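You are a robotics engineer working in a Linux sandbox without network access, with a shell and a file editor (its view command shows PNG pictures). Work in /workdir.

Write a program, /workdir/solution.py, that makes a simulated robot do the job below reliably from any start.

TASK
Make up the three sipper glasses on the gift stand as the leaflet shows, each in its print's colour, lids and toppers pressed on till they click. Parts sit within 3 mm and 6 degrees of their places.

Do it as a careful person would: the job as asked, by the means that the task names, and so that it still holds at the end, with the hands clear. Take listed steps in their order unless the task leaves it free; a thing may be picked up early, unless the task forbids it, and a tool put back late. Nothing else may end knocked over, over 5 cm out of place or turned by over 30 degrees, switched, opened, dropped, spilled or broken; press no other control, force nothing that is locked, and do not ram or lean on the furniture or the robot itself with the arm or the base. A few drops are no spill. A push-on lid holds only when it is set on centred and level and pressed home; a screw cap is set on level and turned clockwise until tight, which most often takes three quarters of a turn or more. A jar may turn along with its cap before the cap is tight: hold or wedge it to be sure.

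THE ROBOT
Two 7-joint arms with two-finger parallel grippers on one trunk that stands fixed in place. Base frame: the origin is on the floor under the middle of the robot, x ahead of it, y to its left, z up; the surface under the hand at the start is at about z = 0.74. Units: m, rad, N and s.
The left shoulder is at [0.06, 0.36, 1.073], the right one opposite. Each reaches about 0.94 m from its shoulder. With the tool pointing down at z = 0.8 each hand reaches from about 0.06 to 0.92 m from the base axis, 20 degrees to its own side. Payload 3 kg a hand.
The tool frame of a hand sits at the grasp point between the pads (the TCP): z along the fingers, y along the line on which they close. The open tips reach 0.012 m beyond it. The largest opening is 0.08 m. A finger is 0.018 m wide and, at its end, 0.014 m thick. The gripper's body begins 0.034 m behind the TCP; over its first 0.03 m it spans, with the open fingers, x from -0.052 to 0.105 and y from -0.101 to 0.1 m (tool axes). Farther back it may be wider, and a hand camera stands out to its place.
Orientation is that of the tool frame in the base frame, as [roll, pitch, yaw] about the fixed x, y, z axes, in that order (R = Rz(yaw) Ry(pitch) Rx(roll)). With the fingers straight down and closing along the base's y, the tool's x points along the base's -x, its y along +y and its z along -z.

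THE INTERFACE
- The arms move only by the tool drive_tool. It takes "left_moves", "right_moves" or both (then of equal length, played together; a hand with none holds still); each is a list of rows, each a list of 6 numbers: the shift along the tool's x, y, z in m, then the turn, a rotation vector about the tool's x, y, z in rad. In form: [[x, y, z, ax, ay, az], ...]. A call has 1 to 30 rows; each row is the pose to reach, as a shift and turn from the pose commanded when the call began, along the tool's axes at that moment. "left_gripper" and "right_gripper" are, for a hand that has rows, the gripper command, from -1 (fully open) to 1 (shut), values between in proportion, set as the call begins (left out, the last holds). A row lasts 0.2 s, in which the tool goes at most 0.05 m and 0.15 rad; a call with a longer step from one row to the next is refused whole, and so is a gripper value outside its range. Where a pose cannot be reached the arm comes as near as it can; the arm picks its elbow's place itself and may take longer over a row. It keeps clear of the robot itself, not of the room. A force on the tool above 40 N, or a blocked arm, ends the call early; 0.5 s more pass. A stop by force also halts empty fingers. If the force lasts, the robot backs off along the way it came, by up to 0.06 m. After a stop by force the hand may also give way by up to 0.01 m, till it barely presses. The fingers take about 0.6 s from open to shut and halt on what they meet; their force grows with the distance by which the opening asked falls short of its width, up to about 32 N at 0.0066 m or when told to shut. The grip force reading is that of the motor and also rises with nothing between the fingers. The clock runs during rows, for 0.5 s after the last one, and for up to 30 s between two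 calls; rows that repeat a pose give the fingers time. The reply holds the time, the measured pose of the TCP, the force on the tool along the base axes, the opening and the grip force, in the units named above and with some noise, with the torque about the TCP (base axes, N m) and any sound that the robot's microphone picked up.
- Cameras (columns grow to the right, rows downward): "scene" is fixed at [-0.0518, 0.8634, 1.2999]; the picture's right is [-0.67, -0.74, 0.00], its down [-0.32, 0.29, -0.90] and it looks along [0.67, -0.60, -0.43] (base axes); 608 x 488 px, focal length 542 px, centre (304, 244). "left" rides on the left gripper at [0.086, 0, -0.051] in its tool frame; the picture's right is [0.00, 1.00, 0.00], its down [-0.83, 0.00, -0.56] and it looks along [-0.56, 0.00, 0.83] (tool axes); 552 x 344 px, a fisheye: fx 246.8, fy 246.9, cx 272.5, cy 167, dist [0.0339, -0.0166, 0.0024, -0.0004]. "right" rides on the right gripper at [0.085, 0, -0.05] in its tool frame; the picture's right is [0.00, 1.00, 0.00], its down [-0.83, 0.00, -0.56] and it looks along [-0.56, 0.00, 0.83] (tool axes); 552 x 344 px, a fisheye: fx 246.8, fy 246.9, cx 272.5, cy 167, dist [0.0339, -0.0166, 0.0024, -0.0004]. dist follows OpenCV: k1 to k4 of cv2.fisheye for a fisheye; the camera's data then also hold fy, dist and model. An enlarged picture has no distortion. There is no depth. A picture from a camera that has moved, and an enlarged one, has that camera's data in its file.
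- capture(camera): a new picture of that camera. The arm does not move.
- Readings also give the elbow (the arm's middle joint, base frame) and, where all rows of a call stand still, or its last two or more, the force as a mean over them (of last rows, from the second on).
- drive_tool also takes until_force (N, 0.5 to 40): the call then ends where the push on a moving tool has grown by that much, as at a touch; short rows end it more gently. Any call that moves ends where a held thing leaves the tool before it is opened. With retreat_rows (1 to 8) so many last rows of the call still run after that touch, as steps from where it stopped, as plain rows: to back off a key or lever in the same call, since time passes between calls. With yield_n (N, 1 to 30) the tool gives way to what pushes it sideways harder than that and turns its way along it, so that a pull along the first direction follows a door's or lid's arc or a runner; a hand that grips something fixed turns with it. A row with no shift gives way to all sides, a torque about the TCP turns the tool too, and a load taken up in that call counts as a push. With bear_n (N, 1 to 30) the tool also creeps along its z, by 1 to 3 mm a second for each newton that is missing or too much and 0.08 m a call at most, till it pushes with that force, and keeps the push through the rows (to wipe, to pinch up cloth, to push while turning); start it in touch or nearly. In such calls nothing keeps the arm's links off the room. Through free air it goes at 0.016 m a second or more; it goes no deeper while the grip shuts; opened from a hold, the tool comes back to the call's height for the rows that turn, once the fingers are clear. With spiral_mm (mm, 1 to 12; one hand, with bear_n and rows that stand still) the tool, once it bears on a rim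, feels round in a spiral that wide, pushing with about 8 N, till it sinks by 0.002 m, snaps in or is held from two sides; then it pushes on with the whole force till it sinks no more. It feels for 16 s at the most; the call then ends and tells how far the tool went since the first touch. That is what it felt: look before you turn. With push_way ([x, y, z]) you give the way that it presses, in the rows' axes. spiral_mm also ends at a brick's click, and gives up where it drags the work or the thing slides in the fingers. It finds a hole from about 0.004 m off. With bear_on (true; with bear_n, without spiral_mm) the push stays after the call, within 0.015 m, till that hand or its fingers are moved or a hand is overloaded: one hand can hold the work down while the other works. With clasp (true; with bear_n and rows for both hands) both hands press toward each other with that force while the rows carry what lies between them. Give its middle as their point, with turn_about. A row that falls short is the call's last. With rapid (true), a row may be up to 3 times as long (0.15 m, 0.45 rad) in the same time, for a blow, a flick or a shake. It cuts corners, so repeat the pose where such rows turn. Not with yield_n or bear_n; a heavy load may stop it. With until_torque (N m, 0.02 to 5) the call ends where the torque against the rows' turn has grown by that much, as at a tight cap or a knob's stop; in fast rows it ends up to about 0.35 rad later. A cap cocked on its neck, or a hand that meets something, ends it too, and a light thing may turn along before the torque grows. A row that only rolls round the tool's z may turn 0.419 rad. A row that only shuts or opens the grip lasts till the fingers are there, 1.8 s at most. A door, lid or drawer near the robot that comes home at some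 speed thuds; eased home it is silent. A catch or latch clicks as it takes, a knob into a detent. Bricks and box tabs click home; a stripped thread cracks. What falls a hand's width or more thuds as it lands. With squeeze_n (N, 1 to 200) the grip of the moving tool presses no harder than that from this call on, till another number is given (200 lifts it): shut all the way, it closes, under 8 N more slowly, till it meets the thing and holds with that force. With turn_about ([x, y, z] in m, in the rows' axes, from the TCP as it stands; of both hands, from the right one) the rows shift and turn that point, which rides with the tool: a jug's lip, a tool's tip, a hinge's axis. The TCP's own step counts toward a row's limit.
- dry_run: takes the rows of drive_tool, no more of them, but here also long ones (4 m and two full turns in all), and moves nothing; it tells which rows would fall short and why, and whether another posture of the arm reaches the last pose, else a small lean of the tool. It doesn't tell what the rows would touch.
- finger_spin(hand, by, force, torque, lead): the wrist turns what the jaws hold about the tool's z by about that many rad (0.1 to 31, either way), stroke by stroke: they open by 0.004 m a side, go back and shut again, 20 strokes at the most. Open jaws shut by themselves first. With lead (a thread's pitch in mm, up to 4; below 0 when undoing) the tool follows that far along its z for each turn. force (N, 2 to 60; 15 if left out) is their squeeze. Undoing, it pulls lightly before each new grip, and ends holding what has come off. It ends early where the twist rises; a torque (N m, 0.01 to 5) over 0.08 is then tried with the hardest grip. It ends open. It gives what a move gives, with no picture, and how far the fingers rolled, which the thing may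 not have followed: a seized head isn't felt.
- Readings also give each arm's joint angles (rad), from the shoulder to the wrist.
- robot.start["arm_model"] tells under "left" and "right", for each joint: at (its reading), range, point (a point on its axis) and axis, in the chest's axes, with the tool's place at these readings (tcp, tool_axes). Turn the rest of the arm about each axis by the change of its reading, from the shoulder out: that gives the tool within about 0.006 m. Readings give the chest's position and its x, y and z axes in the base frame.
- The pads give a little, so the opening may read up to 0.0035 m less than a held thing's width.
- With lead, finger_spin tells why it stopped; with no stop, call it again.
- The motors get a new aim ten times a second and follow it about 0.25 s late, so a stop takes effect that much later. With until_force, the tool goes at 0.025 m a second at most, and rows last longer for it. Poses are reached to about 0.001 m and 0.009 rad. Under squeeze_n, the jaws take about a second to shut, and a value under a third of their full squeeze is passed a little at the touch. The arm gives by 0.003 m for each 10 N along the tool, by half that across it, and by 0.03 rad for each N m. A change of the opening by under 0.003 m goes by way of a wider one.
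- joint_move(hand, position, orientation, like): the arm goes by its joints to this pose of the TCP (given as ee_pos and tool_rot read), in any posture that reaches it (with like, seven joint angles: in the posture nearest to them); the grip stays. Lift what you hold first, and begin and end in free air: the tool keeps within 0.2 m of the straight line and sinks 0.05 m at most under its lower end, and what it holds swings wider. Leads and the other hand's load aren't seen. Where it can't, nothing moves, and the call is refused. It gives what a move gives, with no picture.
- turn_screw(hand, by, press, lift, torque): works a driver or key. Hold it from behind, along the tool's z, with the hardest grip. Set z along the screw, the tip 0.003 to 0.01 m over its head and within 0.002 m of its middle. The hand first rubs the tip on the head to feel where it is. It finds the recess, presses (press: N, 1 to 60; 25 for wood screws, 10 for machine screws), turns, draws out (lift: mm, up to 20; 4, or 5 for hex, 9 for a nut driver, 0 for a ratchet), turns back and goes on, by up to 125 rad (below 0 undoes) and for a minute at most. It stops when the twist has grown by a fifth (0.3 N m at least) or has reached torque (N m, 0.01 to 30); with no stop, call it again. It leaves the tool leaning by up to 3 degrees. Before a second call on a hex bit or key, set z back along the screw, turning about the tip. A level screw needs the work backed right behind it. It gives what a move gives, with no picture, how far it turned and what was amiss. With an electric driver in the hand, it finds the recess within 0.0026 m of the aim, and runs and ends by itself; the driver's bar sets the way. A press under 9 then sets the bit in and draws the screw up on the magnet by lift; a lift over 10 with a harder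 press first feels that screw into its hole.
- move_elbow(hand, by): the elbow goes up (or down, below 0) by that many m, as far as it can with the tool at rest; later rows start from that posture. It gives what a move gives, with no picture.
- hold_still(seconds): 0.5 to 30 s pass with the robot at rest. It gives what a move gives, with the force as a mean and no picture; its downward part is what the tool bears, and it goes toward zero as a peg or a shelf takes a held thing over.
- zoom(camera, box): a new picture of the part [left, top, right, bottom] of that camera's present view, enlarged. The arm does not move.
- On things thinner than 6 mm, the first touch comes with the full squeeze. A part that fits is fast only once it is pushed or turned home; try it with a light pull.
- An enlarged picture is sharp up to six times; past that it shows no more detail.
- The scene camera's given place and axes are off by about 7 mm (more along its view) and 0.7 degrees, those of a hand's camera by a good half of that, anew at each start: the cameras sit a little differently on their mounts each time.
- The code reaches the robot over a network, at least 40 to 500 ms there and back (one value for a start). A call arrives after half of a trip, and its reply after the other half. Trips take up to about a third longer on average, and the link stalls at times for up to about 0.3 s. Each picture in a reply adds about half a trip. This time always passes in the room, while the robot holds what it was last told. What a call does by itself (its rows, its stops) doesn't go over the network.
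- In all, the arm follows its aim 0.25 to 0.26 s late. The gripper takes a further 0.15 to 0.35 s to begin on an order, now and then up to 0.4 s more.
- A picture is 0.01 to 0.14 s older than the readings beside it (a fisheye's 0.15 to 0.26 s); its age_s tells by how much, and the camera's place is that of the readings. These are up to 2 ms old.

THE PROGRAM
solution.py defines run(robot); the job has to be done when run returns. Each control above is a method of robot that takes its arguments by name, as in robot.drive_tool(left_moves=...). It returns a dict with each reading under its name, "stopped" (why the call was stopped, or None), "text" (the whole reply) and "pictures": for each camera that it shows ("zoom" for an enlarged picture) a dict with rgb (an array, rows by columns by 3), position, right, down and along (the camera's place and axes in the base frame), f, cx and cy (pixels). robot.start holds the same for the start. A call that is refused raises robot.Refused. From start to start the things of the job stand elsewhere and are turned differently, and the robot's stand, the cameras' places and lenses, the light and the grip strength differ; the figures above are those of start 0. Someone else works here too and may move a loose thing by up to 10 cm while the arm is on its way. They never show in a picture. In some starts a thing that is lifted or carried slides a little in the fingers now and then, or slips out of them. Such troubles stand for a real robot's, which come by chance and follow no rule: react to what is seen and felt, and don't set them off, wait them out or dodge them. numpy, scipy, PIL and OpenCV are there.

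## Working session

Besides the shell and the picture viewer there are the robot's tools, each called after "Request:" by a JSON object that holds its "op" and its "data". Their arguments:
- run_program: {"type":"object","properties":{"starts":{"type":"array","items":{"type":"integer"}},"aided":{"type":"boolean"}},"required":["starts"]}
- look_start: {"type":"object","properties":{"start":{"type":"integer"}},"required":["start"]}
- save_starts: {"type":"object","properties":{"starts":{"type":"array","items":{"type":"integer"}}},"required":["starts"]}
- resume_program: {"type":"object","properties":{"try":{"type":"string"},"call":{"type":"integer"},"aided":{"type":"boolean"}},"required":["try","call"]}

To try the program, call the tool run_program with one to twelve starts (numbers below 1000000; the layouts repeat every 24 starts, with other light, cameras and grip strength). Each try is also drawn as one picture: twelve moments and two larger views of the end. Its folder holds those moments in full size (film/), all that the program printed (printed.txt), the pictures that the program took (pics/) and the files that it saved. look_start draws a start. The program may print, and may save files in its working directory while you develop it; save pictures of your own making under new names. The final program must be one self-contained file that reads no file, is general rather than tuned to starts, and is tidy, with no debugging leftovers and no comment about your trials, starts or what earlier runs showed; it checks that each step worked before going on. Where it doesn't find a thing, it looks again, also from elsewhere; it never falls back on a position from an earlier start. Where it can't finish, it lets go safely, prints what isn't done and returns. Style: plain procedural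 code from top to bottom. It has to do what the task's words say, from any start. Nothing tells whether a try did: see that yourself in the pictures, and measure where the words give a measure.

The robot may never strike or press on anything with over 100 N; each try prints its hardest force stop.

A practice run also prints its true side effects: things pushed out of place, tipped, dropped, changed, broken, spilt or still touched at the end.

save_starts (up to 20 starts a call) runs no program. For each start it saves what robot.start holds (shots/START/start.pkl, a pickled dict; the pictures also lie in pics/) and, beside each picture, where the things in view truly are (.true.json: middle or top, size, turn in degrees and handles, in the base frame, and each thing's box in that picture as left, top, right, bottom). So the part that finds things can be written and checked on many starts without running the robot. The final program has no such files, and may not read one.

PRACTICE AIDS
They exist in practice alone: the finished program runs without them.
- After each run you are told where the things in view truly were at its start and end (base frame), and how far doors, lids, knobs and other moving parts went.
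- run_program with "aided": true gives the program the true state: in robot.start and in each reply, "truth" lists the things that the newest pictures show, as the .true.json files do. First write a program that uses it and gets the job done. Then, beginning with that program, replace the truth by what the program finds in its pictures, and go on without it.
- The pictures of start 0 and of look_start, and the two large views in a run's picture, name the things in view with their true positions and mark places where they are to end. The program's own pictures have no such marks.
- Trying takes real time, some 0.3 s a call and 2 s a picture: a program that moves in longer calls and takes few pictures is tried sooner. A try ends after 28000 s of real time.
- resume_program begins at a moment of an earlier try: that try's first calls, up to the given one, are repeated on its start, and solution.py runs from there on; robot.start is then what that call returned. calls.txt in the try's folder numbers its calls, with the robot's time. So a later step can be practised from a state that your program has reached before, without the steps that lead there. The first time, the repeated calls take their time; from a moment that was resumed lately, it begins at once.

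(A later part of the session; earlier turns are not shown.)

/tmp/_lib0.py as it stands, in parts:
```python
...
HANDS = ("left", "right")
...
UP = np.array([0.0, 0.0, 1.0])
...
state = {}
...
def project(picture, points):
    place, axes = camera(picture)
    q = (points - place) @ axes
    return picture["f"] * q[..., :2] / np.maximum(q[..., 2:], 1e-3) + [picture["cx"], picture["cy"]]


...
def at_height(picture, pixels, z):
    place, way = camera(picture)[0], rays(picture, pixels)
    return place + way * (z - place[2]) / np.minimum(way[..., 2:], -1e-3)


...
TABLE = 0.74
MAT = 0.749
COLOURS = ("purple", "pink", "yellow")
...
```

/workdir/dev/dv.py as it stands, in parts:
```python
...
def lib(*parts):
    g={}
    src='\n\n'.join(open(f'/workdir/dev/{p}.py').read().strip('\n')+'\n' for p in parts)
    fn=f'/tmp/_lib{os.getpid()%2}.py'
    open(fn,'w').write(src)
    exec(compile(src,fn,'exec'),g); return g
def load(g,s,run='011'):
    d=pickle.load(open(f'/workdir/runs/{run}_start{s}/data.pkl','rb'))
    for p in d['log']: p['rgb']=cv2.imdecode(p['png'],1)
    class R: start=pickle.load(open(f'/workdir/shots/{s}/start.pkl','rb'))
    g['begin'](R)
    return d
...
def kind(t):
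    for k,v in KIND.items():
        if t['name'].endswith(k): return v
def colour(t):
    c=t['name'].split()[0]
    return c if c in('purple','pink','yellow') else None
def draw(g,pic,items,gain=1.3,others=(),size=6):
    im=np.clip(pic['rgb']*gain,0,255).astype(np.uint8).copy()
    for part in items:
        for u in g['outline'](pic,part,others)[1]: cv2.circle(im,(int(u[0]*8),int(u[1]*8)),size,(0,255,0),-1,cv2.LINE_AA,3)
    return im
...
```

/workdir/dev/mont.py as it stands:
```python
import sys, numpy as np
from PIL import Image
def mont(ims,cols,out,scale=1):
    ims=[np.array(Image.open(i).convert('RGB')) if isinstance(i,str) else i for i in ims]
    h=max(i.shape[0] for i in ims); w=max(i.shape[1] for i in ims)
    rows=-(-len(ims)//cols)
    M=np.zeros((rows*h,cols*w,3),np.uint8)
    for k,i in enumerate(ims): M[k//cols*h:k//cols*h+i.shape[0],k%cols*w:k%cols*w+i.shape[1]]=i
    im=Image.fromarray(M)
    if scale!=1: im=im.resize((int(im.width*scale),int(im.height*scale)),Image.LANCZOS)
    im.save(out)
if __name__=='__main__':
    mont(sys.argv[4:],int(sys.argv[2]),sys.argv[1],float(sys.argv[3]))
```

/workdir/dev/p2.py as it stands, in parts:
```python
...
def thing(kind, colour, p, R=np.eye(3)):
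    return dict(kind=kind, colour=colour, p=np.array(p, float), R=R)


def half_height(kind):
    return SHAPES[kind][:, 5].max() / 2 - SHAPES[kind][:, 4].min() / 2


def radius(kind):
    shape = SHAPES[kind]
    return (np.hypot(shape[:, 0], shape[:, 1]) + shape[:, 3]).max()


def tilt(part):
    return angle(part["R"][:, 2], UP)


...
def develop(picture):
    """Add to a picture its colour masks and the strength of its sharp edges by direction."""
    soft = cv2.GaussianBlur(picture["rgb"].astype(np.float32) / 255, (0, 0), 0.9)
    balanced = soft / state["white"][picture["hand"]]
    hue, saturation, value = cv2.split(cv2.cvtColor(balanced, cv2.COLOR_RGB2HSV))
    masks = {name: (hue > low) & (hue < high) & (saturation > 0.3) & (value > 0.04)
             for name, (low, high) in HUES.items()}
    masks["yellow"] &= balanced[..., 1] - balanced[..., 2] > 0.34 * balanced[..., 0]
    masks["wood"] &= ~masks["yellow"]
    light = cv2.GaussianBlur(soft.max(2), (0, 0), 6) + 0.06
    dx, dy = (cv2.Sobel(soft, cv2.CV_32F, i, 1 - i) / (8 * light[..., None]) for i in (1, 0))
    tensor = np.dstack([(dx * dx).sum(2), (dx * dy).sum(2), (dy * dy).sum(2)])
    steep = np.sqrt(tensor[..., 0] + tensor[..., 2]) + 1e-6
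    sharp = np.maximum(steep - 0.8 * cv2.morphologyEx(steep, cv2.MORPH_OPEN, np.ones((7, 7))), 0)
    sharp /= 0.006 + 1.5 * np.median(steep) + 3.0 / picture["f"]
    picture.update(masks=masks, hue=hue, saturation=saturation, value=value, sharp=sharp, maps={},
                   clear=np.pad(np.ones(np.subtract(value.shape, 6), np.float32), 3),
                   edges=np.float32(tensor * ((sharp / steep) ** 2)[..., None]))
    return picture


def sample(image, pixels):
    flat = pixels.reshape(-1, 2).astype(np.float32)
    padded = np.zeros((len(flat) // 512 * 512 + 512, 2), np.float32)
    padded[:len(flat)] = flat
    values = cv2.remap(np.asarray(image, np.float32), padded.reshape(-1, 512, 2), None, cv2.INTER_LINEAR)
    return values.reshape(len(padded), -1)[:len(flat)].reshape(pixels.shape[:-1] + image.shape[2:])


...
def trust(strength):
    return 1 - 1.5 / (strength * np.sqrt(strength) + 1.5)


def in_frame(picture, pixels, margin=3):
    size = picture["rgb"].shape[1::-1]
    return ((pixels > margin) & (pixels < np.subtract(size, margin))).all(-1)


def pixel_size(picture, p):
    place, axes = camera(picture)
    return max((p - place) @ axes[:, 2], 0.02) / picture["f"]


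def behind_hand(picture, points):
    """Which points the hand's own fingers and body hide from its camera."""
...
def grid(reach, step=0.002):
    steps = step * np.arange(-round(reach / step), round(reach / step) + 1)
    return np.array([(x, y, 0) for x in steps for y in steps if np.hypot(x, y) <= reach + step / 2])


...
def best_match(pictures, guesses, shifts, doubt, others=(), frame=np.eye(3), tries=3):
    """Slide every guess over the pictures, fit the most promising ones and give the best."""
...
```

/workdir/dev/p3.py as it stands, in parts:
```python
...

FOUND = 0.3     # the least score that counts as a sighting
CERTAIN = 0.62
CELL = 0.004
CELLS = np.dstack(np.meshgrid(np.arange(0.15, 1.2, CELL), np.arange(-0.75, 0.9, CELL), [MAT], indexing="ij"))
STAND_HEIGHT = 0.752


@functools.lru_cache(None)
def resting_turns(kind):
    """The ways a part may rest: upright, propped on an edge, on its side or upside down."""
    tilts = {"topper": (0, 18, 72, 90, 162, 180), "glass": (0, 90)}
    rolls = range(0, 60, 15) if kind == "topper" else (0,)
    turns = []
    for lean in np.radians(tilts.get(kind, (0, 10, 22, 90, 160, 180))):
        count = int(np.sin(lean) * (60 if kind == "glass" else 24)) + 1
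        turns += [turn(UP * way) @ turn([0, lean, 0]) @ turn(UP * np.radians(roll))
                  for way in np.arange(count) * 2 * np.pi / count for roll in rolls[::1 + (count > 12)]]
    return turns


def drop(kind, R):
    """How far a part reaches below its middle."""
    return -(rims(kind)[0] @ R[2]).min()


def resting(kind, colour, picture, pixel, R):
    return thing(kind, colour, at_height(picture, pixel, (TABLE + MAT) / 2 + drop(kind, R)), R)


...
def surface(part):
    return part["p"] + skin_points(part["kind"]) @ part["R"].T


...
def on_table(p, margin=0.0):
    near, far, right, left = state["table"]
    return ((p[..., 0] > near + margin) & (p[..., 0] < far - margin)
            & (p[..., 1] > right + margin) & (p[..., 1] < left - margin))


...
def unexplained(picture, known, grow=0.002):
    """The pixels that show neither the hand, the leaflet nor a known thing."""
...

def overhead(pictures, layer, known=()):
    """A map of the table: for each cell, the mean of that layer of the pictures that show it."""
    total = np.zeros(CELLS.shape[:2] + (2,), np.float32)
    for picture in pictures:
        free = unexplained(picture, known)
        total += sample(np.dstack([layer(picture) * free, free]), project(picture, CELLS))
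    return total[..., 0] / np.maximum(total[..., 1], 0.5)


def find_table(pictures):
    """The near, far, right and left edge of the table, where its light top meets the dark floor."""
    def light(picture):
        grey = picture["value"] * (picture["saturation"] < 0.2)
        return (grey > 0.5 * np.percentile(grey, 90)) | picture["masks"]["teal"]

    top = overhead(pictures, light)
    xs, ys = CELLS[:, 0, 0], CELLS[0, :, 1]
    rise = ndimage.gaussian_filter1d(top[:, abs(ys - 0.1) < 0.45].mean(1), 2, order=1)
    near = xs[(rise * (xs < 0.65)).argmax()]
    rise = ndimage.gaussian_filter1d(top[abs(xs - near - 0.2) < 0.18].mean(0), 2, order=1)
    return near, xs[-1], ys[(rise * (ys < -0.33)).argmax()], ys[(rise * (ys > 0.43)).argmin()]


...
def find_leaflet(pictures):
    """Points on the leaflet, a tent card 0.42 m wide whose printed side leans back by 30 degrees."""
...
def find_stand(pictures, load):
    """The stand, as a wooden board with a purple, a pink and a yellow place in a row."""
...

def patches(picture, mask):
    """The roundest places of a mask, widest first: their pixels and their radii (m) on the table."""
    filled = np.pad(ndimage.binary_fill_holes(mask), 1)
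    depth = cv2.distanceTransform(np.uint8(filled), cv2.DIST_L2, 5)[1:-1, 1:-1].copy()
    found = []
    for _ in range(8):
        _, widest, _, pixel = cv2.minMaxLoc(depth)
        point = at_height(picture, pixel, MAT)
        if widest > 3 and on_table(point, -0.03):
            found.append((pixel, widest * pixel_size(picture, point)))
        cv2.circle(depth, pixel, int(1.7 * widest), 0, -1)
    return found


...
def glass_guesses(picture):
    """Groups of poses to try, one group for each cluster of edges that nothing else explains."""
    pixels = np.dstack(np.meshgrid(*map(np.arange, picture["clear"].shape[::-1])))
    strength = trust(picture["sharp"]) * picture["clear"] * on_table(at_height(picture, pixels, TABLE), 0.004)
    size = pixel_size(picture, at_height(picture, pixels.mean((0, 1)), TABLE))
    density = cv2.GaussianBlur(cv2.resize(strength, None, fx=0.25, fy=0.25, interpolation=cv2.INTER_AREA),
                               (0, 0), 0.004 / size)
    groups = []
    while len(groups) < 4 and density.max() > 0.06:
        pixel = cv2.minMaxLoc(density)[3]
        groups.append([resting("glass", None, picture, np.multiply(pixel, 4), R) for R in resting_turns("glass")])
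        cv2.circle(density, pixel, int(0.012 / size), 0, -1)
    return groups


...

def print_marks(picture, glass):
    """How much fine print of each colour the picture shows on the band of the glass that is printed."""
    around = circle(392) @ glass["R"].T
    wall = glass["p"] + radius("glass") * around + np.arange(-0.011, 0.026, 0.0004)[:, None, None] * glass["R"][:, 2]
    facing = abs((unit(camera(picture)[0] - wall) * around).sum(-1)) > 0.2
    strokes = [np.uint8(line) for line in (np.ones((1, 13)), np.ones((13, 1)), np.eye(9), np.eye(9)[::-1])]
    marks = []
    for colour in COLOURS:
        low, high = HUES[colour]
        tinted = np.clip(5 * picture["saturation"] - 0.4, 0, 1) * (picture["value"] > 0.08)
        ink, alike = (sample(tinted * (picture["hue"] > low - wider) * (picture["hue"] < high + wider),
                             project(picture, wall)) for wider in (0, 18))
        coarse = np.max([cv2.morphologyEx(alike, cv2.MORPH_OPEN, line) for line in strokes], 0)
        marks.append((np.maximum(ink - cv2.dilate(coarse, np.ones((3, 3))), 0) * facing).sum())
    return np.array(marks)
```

```bash
cd /workdir; cp dev/p3.py /tmp/p3_old.py; python3 - <<'E'
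s=open('dev/p3.py').read()
a=s.index('def patches('); b=s.index('def print_marks(')
new='''def peaks(density, blur, least):
    """The places on the table where a blurred map is highest, the best one first."""
    density = cv2.GaussianBlur(density, (0, 0), blur / CELL)
    top = (density == ndimage.maximum_filter(density, 7)) & (density > least) & on_table(CELLS)
    return CELLS[top][np.argsort(-density[top])][:8]


def guesses_for(pictures, kind, colour, known):
    """Groups of poses to try, one group for each place where the pictures hint at such a part."""
    def paint(picture):
        return picture["masks"][colour]

    def edges(picture):
        return trust(picture["sharp"]) * picture["clear"]

    alike = [part for part in known if part["colour"] == colour or part["kind"] == "stand"]
    groups = []
    if kind == "glass":
        places = peaks(overhead(pictures, edges, known, MAT + 0.015), 0.014, 0.035)
    elif kind == "straw":
        column = sum(overhead(pictures, paint, alike, MAT + z) for z in np.linspace(0.035, 0.105, 6)) / 6
        groups = [[thing(kind, colour, p + UP * half_height(kind))] for p in peaks(column, 0.002, 0.25)]
        places = peaks(overhead(pictures, paint, alike), 0.035, 0.035)
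    else:
        places = peaks(overhead(pictures, paint, alike, MAT + 0.007), radius(kind) / 2, 0.45)
    return groups + [[thing(kind, colour, np.r_[p[:2], (TABLE + MAT) / 2 + drop(kind, R)], R)
                      for R in resting_turns(kind)] for p in places]


def without(picture, known):
    """A copy of the picture in which the known things and the mats' frames give no edges."""
    clear = picture["clear"] * unexplained(picture, known, 0.003)
    clear *= cv2.dilate(np.uint8(picture["masks"]["wood"]), np.ones((5, 5))) == 0
    return dict(picture, clear=clear, edges=picture["edges"] * clear[..., None], maps={})


def in_view(picture, part):
    """The share of the part that lies within the picture and clear of the hand."""
    points = surface(part)[::7]
    return (in_frame(picture, project(picture, points)) & ~behind_hand(picture, points)).mean()


def views_of(pictures, part):
    """Up to three pictures of one hand that show the part well."""
    shares = [(in_view(picture, part) - 20 * pixel_size(picture, part["p"]), i) for i, picture in enumerate(pictures)]
    good = [pictures[i] for share, i in sorted(shares, reverse=True) if share > 0.6 * max(shares)[0] > 0.1]
    return max(([picture for picture in good if picture["hand"] == hand][:3] for hand in HANDS), key=len)


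def around(part, known):
    return [other for other in known if other is not part and np.linalg.norm(other["p"] - part["p"]) < 0.2]


def find(pictures, kind, colour, known):
    """Sightings of such a part that are none of the known things, the best one first."""
    if kind == "glass":
        pictures = [without(picture, known) for picture in pictures]
    flat = grid(0.035, 0.0025) if kind == "glass" else grid(0.009, 0.0015)
    shifts = np.vstack([flat + UP * z for z in np.linspace(-0.5, 0.5, 3) * (MAT - TABLE)])
    doubt = [4, 4, 1, 1, 1, 1] if kind == "straw" else [4, 4, 2, 6, 6, 6]
    found = []
    for group in guesses_for(pictures, kind, colour, known):
        views = views_of(pictures, group[0])
        if views:
            found.append(best_match(views, group, shifts, doubt, around(group[0], known)))
    return sorted((part for part in found if part["score"] > HINT and on_table(part["p"])), key=by_score)


'''
s=s[:a]+new+s[b:]
s=s.replace('''FOUND = 0.3     # the least score that counts as a sighting
CERTAIN = 0.62
''','''HINT = 0.12     # the least score that is worth a closer look
FOUND = 0.3     # the least score that counts as a sighting
''')
s=s.replace('''    tilts = {"topper": (0, 18, 72, 90, 162, 180), "glass": (0, 90)}''','''    tilts = {"topper": (0, 18, 72, 90, 162, 180), "glass": (0, 90), "straw": (90,)}''')
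s=s.replace('''(60 if kind == "glass" else 24)''','''(60 if kind in ("glass", "straw") else 24)''')
a=s.index('def resting(kind'); b=s.index('@functools.lru_cache(None)\ndef skin_points')
s=s[:a]+s[b:]
s=s.replace('def overhead(pictures, layer, known=()):','def overhead(pictures, layer, known=(), height=MAT):')
s=s.replace('''project(picture, CELLS))
    return total''','''project(picture, CELLS + UP * (height - MAT)))
    return total''')
open('dev/p3.py','w').write(s)
E
cat > dev/ev2.py <<'E'
from dv import *
g=lib('p1','p2','p3'); globals().update(g)
REF=pickle.load(open('dev/ref.pkl','rb'))
for s in map(int,sys.argv[2:]):
    d=load(g,s); t0=time.time()
    pics=[develop(p) for p in d['log'] if p['tag']=='survey']
    state['leaflet']=np.zeros((0,3)); state['table']=find_table(pics); L0=find_leaflet(pics)
    for hand in HANDS: state['mount_error'][hand]=REF[s,hand]
    state['leaflet']=np.zeros((0,3)); state['table']=find_table(pics); state['leaflet']=find_leaflet(pics)
    st=find_stand(pics,[]); known=[st]; t=[t for t in d['truth'] if kind(t)=='stand'][0]
    print(s,'leaflet uncal',(abs(L0-state['leaflet']).max(0)*1000).round() if len(L0) else None,pics[0]['rgb'].shape,round(pics[0]['f']),round(time.time()-t0,1))
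    for k in ('lid','boot','straw','topper','glass'):
        t0=time.time(); o=[]
        for c in COLOURS:
            rr=find(pics,k,c if k!='glass' else None,known)
            if not rr: o.append('NONE'); continue
            r=rr[0]; known.append(r)
            if k=='straw' and tilt(r)<10: known.append(thing('holder',None,np.r_[r['p'][:2],MAT+.015]))
            t=min([t for t in d['truth'] if kind(t)==k and colour(t) in(c,None)],key=lambda t:np.linalg.norm(t['centre']-r['p']))
            o.append('%d%% %.0fmm %d/%d %s'%(r['score']*100,np.linalg.norm(t['centre']-r['p'])*1000,tilt(r),t['tilt'],[int(x['score']*100) for x in rr[1:4]]))
        if k in sys.argv[1] or sys.argv[1]=='all': print('  ',k,' | '.join(o),round(time.time()-t0,1))
E
(./py dev/ev2.py all 0 1 2 5 > /tmp/a.txt 2>&1 & ./py dev/ev2.py all 7 8 9 10 > /tmp/b.txt 2>&1; wait); cat /tmp/a.txt /tmp/b.txt
```

```text
0 leaflet uncal [14.  3.  0.] (552, 552, 3) 400 2.9
   lid 66% 1mm 12/0 [32] | 70% 1mm 0/0 [39] | 68% 1mm 0/0 [30] 3.0
   boot 69% 1mm 0/0 [] | 62% 0mm 0/0 [] | 53% 1mm 14/14 [] 1.6
   straw 28% 1mm 0/0 [] | 36% 2mm 0/0 [] | 34% 2mm 0/0 [] 4.2
   topper 61% 1mm 1/0 [] | 37% 1mm 70/72 [] | 52% 1mm 7/0 [] 7.8
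   glass 79% 1mm 0/0 [56, 28, 25] | 56% 602mm 37/0 [28, 26, 25] | 68% 0mm 0/0 [28, 26, 25] 15.4
1 leaflet uncal [13.  7.  0.] (552, 552, 3) 400 2.7
   lid 65% 0mm 1/0 [29] | 70% 1mm 1/0 [31] | 76% 1mm 0/0 [34] 4.9
   boot 51% 1mm 17/17 [] | 58% 0mm 0/0 [] | 55% 0mm 0/0 [] 3.0
   straw 44% 1mm 0/0 [] | 40% 2mm 0/0 [] | 37% 1mm 0/0 [] 4.6
   topper 57% 1mm 1/0 [] | 54% 1mm 1/0 [] | 52% 1mm 1/0 [] 5.8
   glass 77% 0mm 0/0 [73, 72, 63] | 72% 0mm 0/0 [63, 22, 18] | 63% 0mm 0/0 [22, 18, 15] 21.7
2 leaflet uncal [1. 1. 0.] (552, 552, 3) 400 2.6
   lid 68% 2mm 0/0 [30] | 67% 1mm 1/0 [34] | 75% 2mm 23/24 [35] 4.2
   boot 66% 1mm 0/0 [] | 64% 0mm 0/0 [] | 65% 1mm 0/0 [] 2.1
   straw 40% 2mm 0/0 [] | 38% 2mm 0/0 [] | 35% 2mm 0/0 [] 4.5
   topper 56% 2mm 2/0 [] | 51% 2mm 3/0 [] | 53% 2mm 0/0 [] 6.8
   glass 77% 0mm 0/0 [77, 75, 70] | 75% 1mm 0/0 [70, 24, 23] | 70% 1mm 0/0 [66, 24, 23] 20.4
5 leaflet uncal [8. 2. 0.] (552, 552, 3) 400 2.6
   lid 63% 1mm 12/16 [24] | 65% 1mm 0/0 [32] | 74% 1mm 1/0 [31] 4.3
   boot 52% 1mm 16/16 [] | 51% 1mm 0/0 [] | 53% 1mm 2/0 [] 2.6
   straw 42% 1mm 0/0 [] | 45% 1mm 1/0 [] | 35% 1mm 0/0 [] 3.7
   topper 57% 1mm 2/0 [] | 51% 4mm 3/0 [] | 38% 0mm 89/90 [] 7.4
   glass 42% 3mm 85/90 [24, 24, 19] | 80% 3mm 0/0 [24, 24, 19] | 62% 1mm 0/0 [24, 24, 19] 17.8
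7 leaflet uncal [11.  7.  0.] (552, 552, 3) 400 2.9
   lid 76% 2mm 18/19 [36] | 71% 2mm 1/0 [30] | 69% 1mm 1/0 [28] 3.2
   boot 67% 0mm 0/0 [] | 61% 0mm 0/0 [] | 49% 0mm 12/13 [] 2.0
   straw 38% 1mm 0/0 [] | 38% 1mm 0/0 [] | 35% 2mm 0/0 [] 4.6
   topper 54% 1mm 2/0 [] | 57% 1mm 2/0 [] | 55% 1mm 1/0 [] 8.6
   glass 76% 0mm 0/0 [44, 19, 13] | 76% 1mm 0/0 [44, 19, 13] | 44% 2mm 88/90 [38, 19, 13] 22.7
8 leaflet uncal [14. 13.  0.] (552, 552, 3) 400 2.6
   lid 57% 2mm 0/0 [29] | 72% 2mm 0/0 [30] | 69% 2mm 0/0 [34] 4.2
   boot 64% 1mm 1/0 [] | 52% 2mm 17/17 [] | 56% 0mm 0/0 [] 2.1
   straw 40% 1mm 0/0 [] | 34% 2mm 0/0 [] | 28% 2mm 0/0 [] 4.8
   topper 55% 1mm 0/0 [] | 53% 1mm 1/0 [] | 55% 1mm 0/0 [] 6.5
   glass 82% 0mm 0/0 [73, 72, 24] | 73% 0mm 0/0 [72, 24, 16] | 72% 1mm 0/0 [24, 16, 13] 19.2
9 leaflet uncal [6. 6. 0.] (552, 552, 3) 400 2.8
   lid 68% 1mm 1/0 [26] | 70% 1mm 0/0 [33] | 72% 2mm 0/0 [44] 4.0
   boot 45% 2mm 13/11 [] | 60% 1mm 0/0 [] | 60% 2mm 12/0 [] 2.2
   straw 42% 2mm 0/0 [16] | 60% 5mm 1/0 [] | 33% 5mm 0/0 [] 3.6
   topper 59% 1mm 1/0 [] | 51% 2mm 0/0 [] | 53% 1mm 3/0 [] 8.1
   glass 97% 805mm 96/0 [39, 36, 31] | 59% 534mm 38/90 [39, 38, 31] | 41% 18mm 92/90 [39, 38, 31] 16.4
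10 leaflet uncal [0. 5. 0.] (552, 552, 3) 400 2.6
   lid 74% 1mm 0/0 [29] | 69% 1mm 0/0 [37] | 72% 1mm 0/0 [35] 4.5
   boot 57% 0mm 0/0 [] | 63% 1mm 0/0 [] | 61% 1mm 0/0 [] 2.3
   straw 40% 1mm 0/0 [14] | 41% 1mm 0/0 [] | 33% 2mm 0/0 [] 5.2
   topper 58% 1mm 179/180 [] | 62% 10mm 3/0 [] | 53% 2mm 1/0 [] 5.8
   glass 77% 1mm 0/0 [70, 67, 67] | 70% 1mm 0/0 [67, 67, 67] | 70% 1mm 0/0 [70, 16] 21.4
```

```bash
cd /workdir; cat > /tmp/e.py <<'E'
from dv import *
g=lib('p1','p2','p3'); globals().update(g)
REF=pickle.load(open('dev/ref.pkl','rb'))
s=9
d=load(g,s)
for hand in HANDS: state['mount_error'][hand]=REF[s,hand]
pics=[develop(p) for p in d['log'] if p['tag']=='survey']
state['leaflet']=np.zeros((0,3)); state['table']=find_table(pics); state['leaflet']=find_leaflet(pics)
print(state['table'],[(t['centre'],t['tilt'],t['yaw']) for t in d['truth'] if kind(t)=='glass'])
known=[find_stand(pics,[])]+[thing(kind(t),colour(t),t['centre']) for t in d['truth'] if kind(t) in('lid','boot','straw','topper')]
rr=find(pics,'glass',None,known)
for r in rr: print(r['p'],round(tilt(r)),round(r['score'],2),len(views_of(pics,r)))
ims=[draw(g,p,rr[:5],gain=1.2) for p in pics[:6]]
mont(ims,3,'/tmp/m.png')
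E
./py /tmp/e.py
```

```text
(np.float64(0.39400000000000024), np.float64(1.1980000000000008), np.float64(-0.6059999999999999), np.float64(0.5820000000000012)) [([0.489, 0.528, 0.765], 90, 174.0), ([0.436, 0.188, 0.783], 0, 77.0), ([0.588, 0.534, 0.765], 90, 180.0)]
[ 1.1    -0.2665  0.7699] 97 0.98 1
[1.1033 0.4512 0.7856] 27 0.37 3
[ 1.0979 -0.2842  0.7886] 26 0.35 1
[ 1.0936 -0.4671  0.7949] 13 0.31 2
[ 1.0975 -0.3892  0.7909] 18 0.3 1
[ 1.0632 -0.5679  0.7742] 86 0.28 1
[1.0672 0.5404 0.773 ] 85 0.27 1
[ 1.0569 -0.1752  0.77  ] 83 0.16 1
```

View /tmp/m.png

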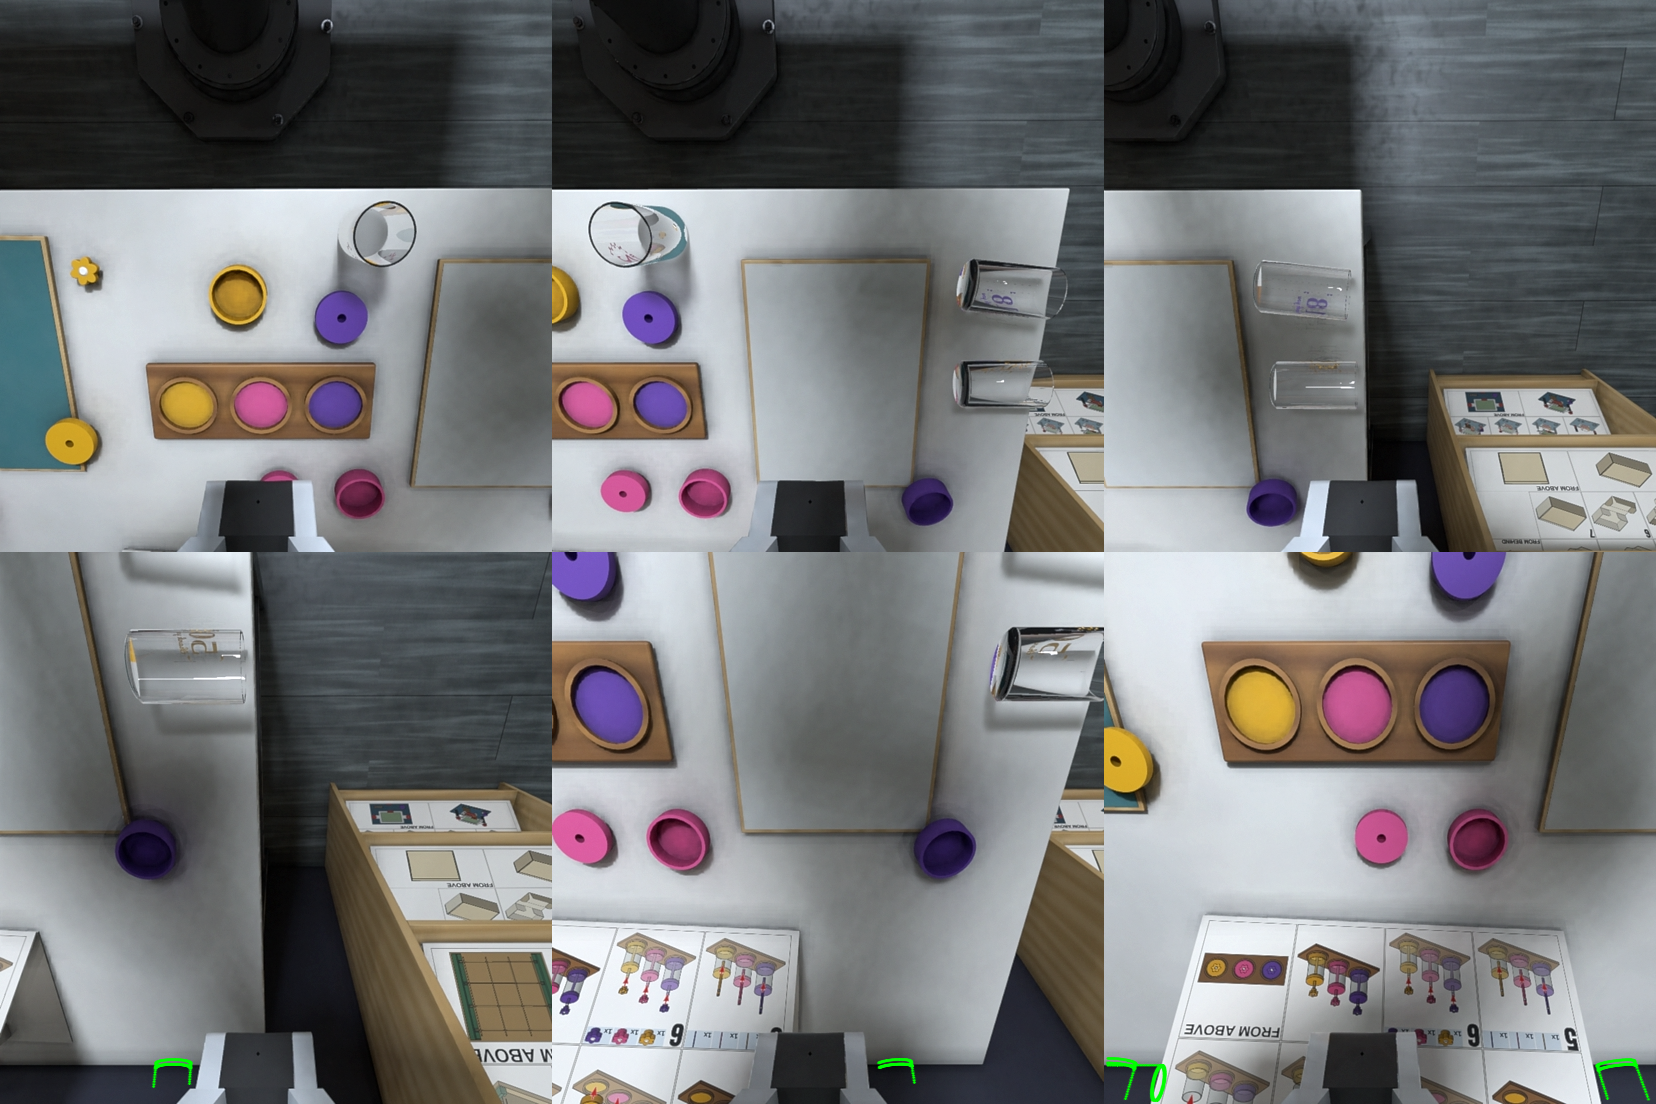

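```bash
cd /workdir; python3 - <<'E'
s=open('dev/p3.py').read()
s=s.replace('''    near = xs[(rise * (xs < 0.65)).argmax()]
''','''    near = xs[(rise * (xs < 0.65)).argmax()]
    far = xs[np.where(xs > near + 0.5, rise, 1).argmin()]
''')
s=s.replace('return near, xs[-1], ys[','return near, far, ys[')
s=s.replace('''        return trust(picture["sharp"]) * picture["clear"]
''','''        pixels = np.dstack(np.meshgrid(*map(np.arange, picture["clear"].shape[::-1])))
        return trust(picture["sharp"]) * picture["clear"] * on_table(at_height(picture, pixels, TABLE), 0.008)
''')
s=s.replace('''    return (in_frame(picture, project(picture, points)) & ~behind_hand(picture, points)).mean()''','''    return (sample(picture["clear"], project(picture, points)) * ~behind_hand(picture, points)).mean()''')
s=s.replace('''            found.append(best_match(views, group, shifts, doubt, around(group[0], known)))
''','''            part = best_match(views, group, shifts, doubt, around(group[0], known))
            found.append(dict(part, score=part["score"] * max(in_view(view, part) for view in views)))
''')
open('dev/p3.py','w').write(s)
E
sed -i "s/print(s,'leaflet uncal'/print(s,np.array(state['table']),'leaflet uncal'/" dev/ev2.py
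(./py dev/ev2.py glass,topper 0 1 2 5 > /tmp/a.txt 2>&1 & ./py dev/ev2.py glass,topper 7 8 9 10 > /tmp/b.txt 2>&1; wait); cat /tmp/a.txt /tmp/b.txt
```

```text
0 [ 0.398  1.182 -0.51   0.682] leaflet uncal [14.  3.  0.] (552, 552, 3) 400 3.0
   topper 61% 1mm 1/0 [] | 37% 1mm 70/72 [] | 52% 1mm 7/0 [] 8.0
   glass 77% 0mm 0/0 [63, 28, 16] | 63% 0mm 0/0 [28, 16, 16] | 28% 602mm 37/0 [16, 16, 15] 17.3
1 [ 0.49   1.182 -0.51   0.682] leaflet uncal [13.  7.  0.] (552, 552, 3) 400 2.7
   topper 57% 1mm 1/0 [] | 54% 1mm 1/0 [] | 52% 1mm 1/0 [] 6.1
   glass 77% 0mm 0/0 [73, 72, 63] | 72% 0mm 0/0 [63, 22, 20] | 63% 0mm 0/0 [22, 20, 18] 24.7
2 [ 0.49   1.178 -0.51   0.682] leaflet uncal [1. 1. 0.] (552, 552, 3) 400 2.3
   topper 56% 2mm 2/0 [] | 51% 2mm 3/0 [] | 53% 2mm 0/0 [] 6.0
   glass 77% 0mm 0/0 [77, 75, 69] | 75% 1mm 0/0 [69, 24, 21] | 69% 1mm 0/0 [24, 21, 20] 22.7
5 [ 0.298  1.17  -0.514  0.686] leaflet uncal [8. 2. 0.] (552, 552, 3) 400 2.2
   topper 57% 1mm 2/0 [] | 51% 4mm 3/0 [] | 38% 0mm 89/90 [] 6.2
   glass 62% 1mm 0/0 [42, 22, 20] | 80% 3mm 0/0 [41, 22, 20] | 41% 4mm 90/90 [22, 20, 19] 17.7
7 [ 0.49   1.166 -0.51   0.682] leaflet uncal [11.  7.  0.] (552, 552, 3) 400 3.0
   topper 54% 1mm 2/0 [] | 57% 1mm 2/0 [] | 55% 1mm 1/0 [] 8.8
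   glass 76% 0mm 0/0 [76, 70, 43] | 76% 1mm 0/0 [70, 43, 35] | 43% 2mm 88/90 [39, 35, 18] 32.6
8 [ 0.49   1.166 -0.51   0.682] leaflet uncal [14. 13.  0.] (552, 552, 3) 400 2.7
   topper 55% 1mm 0/0 [] | 53% 1mm 1/0 [] | 55% 1mm 0/0 [] 6.5
   glass 80% 0mm 0/0 [73, 54, 17] | 73% 0mm 0/0 [59, 17, 14] | 59% 1mm 0/0 [17, 14, 13] 23.9
9 [ 0.394  1.182 -0.606  0.582] leaflet uncal [6. 6. 0.] (552, 552, 3) 400 2.3
   topper 59% 1mm 1/0 [] | 51% 2mm 0/0 [] | 53% 1mm 3/0 [] 6.7
   glass 43% 534mm 38/90 [41, 27, 23] | 45% 2mm 83/90 [41, 27, 23] | 41% 805mm 96/0 [40, 27, 23] 13.1
10 [ 0.49   1.17  -0.51   0.682] leaflet uncal [0. 5. 0.] (552, 552, 3) 400 2.2
   topper 58% 1mm 179/180 [] | 62% 10mm 3/0 [] | 53% 2mm 1/0 [] 5.6
   glass 77% 1mm 0/0 [70, 67, 67] | 70% 1mm 0/0 [67, 67, 67] | 70% 1mm 0/0 [70, 13, 12] 28.9
```

```bash
cd /workdir; python3 - <<'E'
s=open('dev/p3.py').read()
s=s.replace('''    rise = ndimage.gaussian_filter1d(top[:, abs(ys - 0.1) < 0.45].mean(1), 2, order=1)
''','''    rise = ndimage.gaussian_filter1d(np.percentile(top[:, abs(ys - 0.05) < 0.5], 70, axis=1), 2, order=1)
''')
s=s.replace('''    far = xs[np.where(xs > near + 0.5, rise, 1).argmin()]
''','''    far = xs[(rise * (xs > near + 0.4)).argmin()]
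''')
open('dev/p3.py','w').write(s)
E
(./py dev/ev2.py glass 0 1 2 5 > /tmp/a.txt 2>&1 & ./py dev/ev2.py glass 7 8 9 10 > /tmp/b.txt 2>&1; wait); cat /tmp/a.txt /tmp/b.txt
```

```text
0 [ 0.394  1.174 -0.51   0.682] leaflet uncal [14.  3.  0.] (552, 552, 3) 400 3.0
   glass 77% 0mm 0/0 [63, 28, 16] | 63% 0mm 0/0 [28, 16, 16] | 28% 602mm 37/0 [16, 16, 15] 16.6
1 [ 0.49   1.178 -0.51   0.682] leaflet uncal [13.  7.  0.] (552, 552, 3) 400 2.7
   glass 77% 0mm 0/0 [73, 72, 63] | 72% 0mm 0/0 [63, 22, 20] | 63% 0mm 0/0 [22, 20, 18] 27.4
2 [ 0.49   1.174 -0.51   0.682] leaflet uncal [1. 1. 0.] (552, 552, 3) 400 2.8
   glass 77% 0mm 0/0 [77, 75, 69] | 75% 1mm 0/0 [69, 24, 21] | 69% 1mm 0/0 [24, 21, 20] 28.1
5 [ 0.298  1.17  -0.514  0.686] leaflet uncal [8. 2. 0.] (552, 552, 3) 400 2.9
   glass 62% 1mm 0/0 [42, 22, 20] | 80% 3mm 0/0 [41, 22, 20] | 41% 4mm 90/90 [22, 20, 19] 17.8
7 [ 0.49   1.166 -0.51   0.682] leaflet uncal [11.  7.  0.] (552, 552, 3) 400 3.1
   glass 76% 0mm 0/0 [76, 70, 43] | 76% 1mm 0/0 [70, 43, 35] | 43% 2mm 88/90 [39, 35, 18] 32.5
8 [ 0.49   1.166 -0.51   0.682] leaflet uncal [14. 13.  0.] (552, 552, 3) 400 2.7
   glass 80% 0mm 0/0 [73, 54, 17] | 73% 0mm 0/0 [59, 17, 14] | 59% 1mm 0/0 [17, 14, 13] 28.6
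9 [ 0.394  1.178 -0.606  0.582] leaflet uncal [6. 6. 0.] (552, 552, 3) 400 2.7
   glass 43% 534mm 38/90 [41, 27, 23] | 45% 2mm 83/90 [41, 27, 23] | 41% 805mm 96/0 [40, 27, 23] 16.9
10 [ 0.49   1.17  -0.51   0.682] leaflet uncal [0. 5. 0.] (552, 552, 3) 400 2.5
   glass 77% 1mm 0/0 [70, 67, 67] | 70% 1mm 0/0 [67, 67, 67] | 70% 1mm 0/0 [70, 13, 12] 29.1
```

```bash
cd /workdir; cat > /tmp/e.py <<'E'
from dv import *
g=lib('p1','p2','p3'); globals().update(g)
REF=pickle.load(open('dev/ref.pkl','rb'))
ims=[]
for s in (0,9):
    d=load(g,s)
    for hand in HANDS: state['mount_error'][hand]=REF[s,hand]
    pics=[develop(p) for p in d['log'] if p['tag']=='survey']
    state['leaflet']=np.zeros((0,3))
    def light(picture):
        grey = picture["value"] * (picture["saturation"] < 0.2)
        return (grey > 0.5 * np.percentile(grey, 90)) | picture["masks"]["teal"]
    top=overhead(pics,light)
    print(np.percentile(top,70,axis=1)[-60::3], CELLS[-60::3,0,0])
    ims.append(np.dstack([np.uint8(top*255)]*3))
    state['table']=find_table(pics); state['leaflet']=find_leaflet(pics)
    known=[find_stand(pics,[])]+[thing(kind(t),colour(t),t['centre']) for t in d['truth'] if kind(t) in('lid','boot','straw','topper')]
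    def edges(picture):
        pixels = np.dstack(np.meshgrid(*map(np.arange, picture["clear"].shape[::-1])))
        return trust(picture["sharp"]) * picture["clear"] * on_table(at_height(picture, pixels, TABLE), 0.008)
    e=cv2.GaussianBlur(overhead([without(p,known) for p in pics],edges,known,MAT+.015),(0,0),3.5)
    ims.append(np.dstack([np.uint8(np.clip(e*1000,0,255))]*3))
mont(ims,2,'/tmp/m.png',1.5)
E
./py /tmp/e.py
```

```text
[1.     1.     1.     1.     1.     1.     1.     0.7521 0.7406 0.6667 0.4921 0.1127 0.25   0.3333 0.3333 0.3333 0.4253 0.5    0.     0.    ] [0.962 0.974 0.986 0.998 1.01  1.022 1.034 1.046 1.058 1.07  1.082 1.094 1.106 1.118 1.13  1.142 1.154 1.166 1.178 1.19 ]
[1.     1.     0.75   0.9552 0.8268 0.6667 0.6667 0.6668 0.7191 0.6667 0.5729 0.3492 0.3333 0.3333 0.2701 0.     0.0773 0.     0.0602 0.    ] [0.962 0.974 0.986 0.998 1.01  1.022 1.034 1.046 1.058 1.07  1.082 1.094 1.106 1.118 1.13  1.142 1.154 1.166 1.178 1.19 ]
```

View /tmp/m.png

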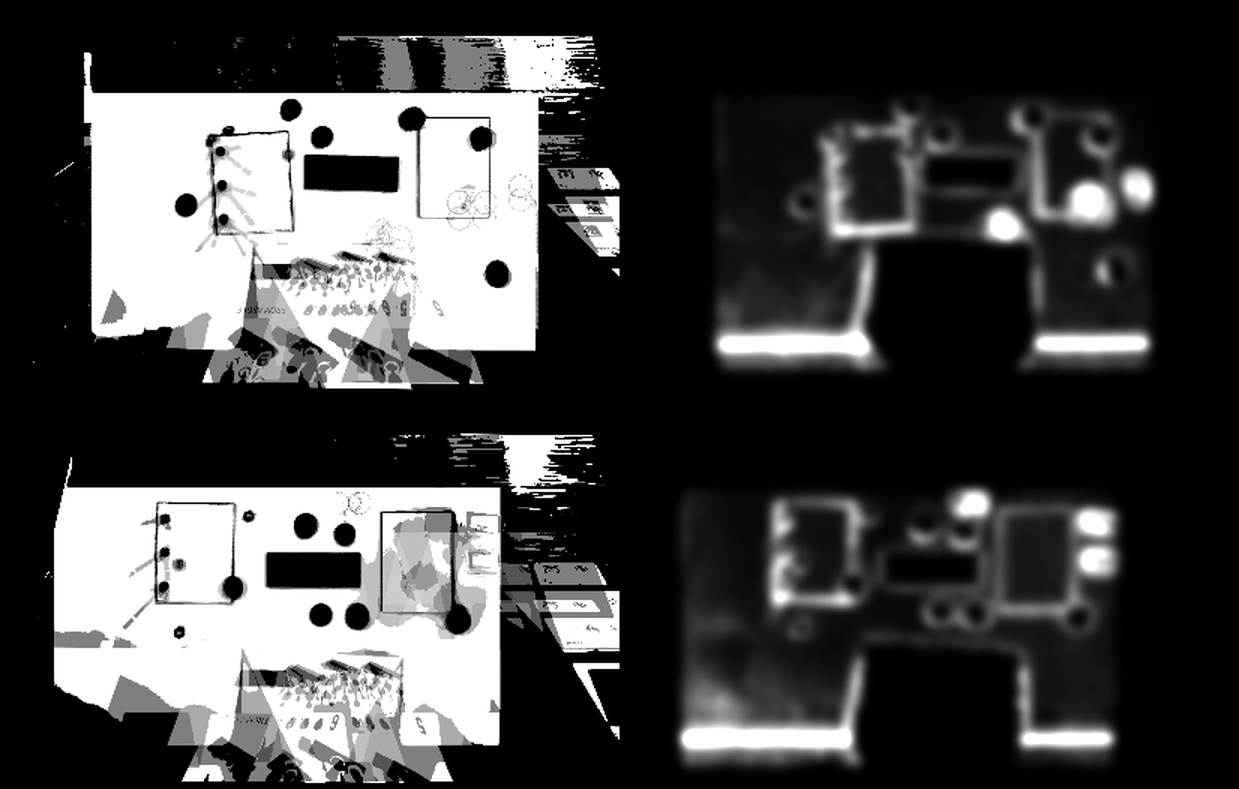

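```bash
cd /workdir; python3 - <<'E'
s=open('dev/p3.py').read()
s=s.replace('''    rise = ndimage.gaussian_filter1d(np.percentile(top[:, abs(ys - 0.05) < 0.5], 70, axis=1), 2, order=1)
''','''    rise = ndimage.gaussian_filter1d(top[:, abs(ys - 0.05) < 0.45].mean(1), 2, order=1)
''')
s=s.replace('''    far = xs[(rise * (xs > near + 0.4)).argmin()]
''','')
s=s.replace('return near, far, ys[','return near, near + TABLE_DEPTH, ys[')
s=s.replace('STAND_HEIGHT = 0.752\n','STAND_HEIGHT = 0.752\nTABLE_DEPTH = 0.69\n')
s=s.replace('0.014, 0.035)','0.014, 0.06)')
open('dev/p3.py','w').write(s)
E
(./py dev/ev2.py glass 0 1 2 5 > /tmp/a.txt 2>&1 & ./py dev/ev2.py glass 7 8 9 10 > /tmp/b.txt 2>&1; wait); cat /tmp/a.txt /tmp/b.txt
```

```text
0 [ 0.398  1.088 -0.51   0.682] leaflet uncal [14.  3.  0.] (552, 552, 3) 400 2.8
   glass 77% 0mm 0/0 [70, 66, 63] | 70% 1mm 0/0 [66, 63, 19] | 63% 0mm 0/0 [19, 16, 14] 28.2
1 [ 0.49   1.18  -0.51   0.682] leaflet uncal [13.  7.  0.] (552, 552, 3) 400 2.7
   glass 77% 0mm 0/0 [73, 72, 63] | 72% 0mm 0/0 [63, 22, 20] | 63% 0mm 0/0 [22, 20, 18] 26.5
2 [ 0.49   1.18  -0.51   0.682] leaflet uncal [1. 1. 0.] (552, 552, 3) 400 2.7
   glass 77% 0mm 0/0 [77, 75, 69] | 75% 1mm 0/0 [69, 24, 21] | 69% 1mm 0/0 [24, 21, 20] 30.4
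5 [ 0.298  0.988 -0.514  0.686] leaflet uncal [8. 2. 0.] (552, 552, 3) 400 2.6
   glass 82% 1mm 0/0 [80, 62, 42] | 62% 1mm 0/0 [42, 31, 23] | 41% 4mm 90/90 [40, 31, 23] 35.1
7 [ 0.49   1.18  -0.51   0.682] leaflet uncal [11.  7.  0.] (552, 552, 3) 400 2.8
   glass 76% 0mm 0/0 [76, 70, 43] | 76% 1mm 0/0 [70, 43, 35] | 43% 2mm 88/90 [39, 35, 18] 33.3
8 [ 0.49   1.18  -0.51   0.682] leaflet uncal [14. 13.  0.] (552, 552, 3) 400 2.5
   glass 80% 0mm 0/0 [73, 54, 17] | 73% 0mm 0/0 [59, 17, 14] | 59% 1mm 0/0 [17, 14, 13] 27.8
9 [ 0.394  1.084 -0.606  0.582] leaflet uncal [6. 6. 0.] (552, 552, 3) 400 2.8
   glass 71% 1mm 0/0 [45, 40, 24] | 45% 2mm 83/90 [40, 24, 21] | 40% 18mm 92/90 [24, 21, 18] 30.6
10 [ 0.49   1.18  -0.51   0.682] leaflet uncal [0. 5. 0.] (552, 552, 3) 400 2.9
   glass 77% 1mm 0/0 [70, 67, 67] | 70% 1mm 0/0 [67, 67, 67] | 70% 1mm 0/0 [70, 13, 12] 31.8
```

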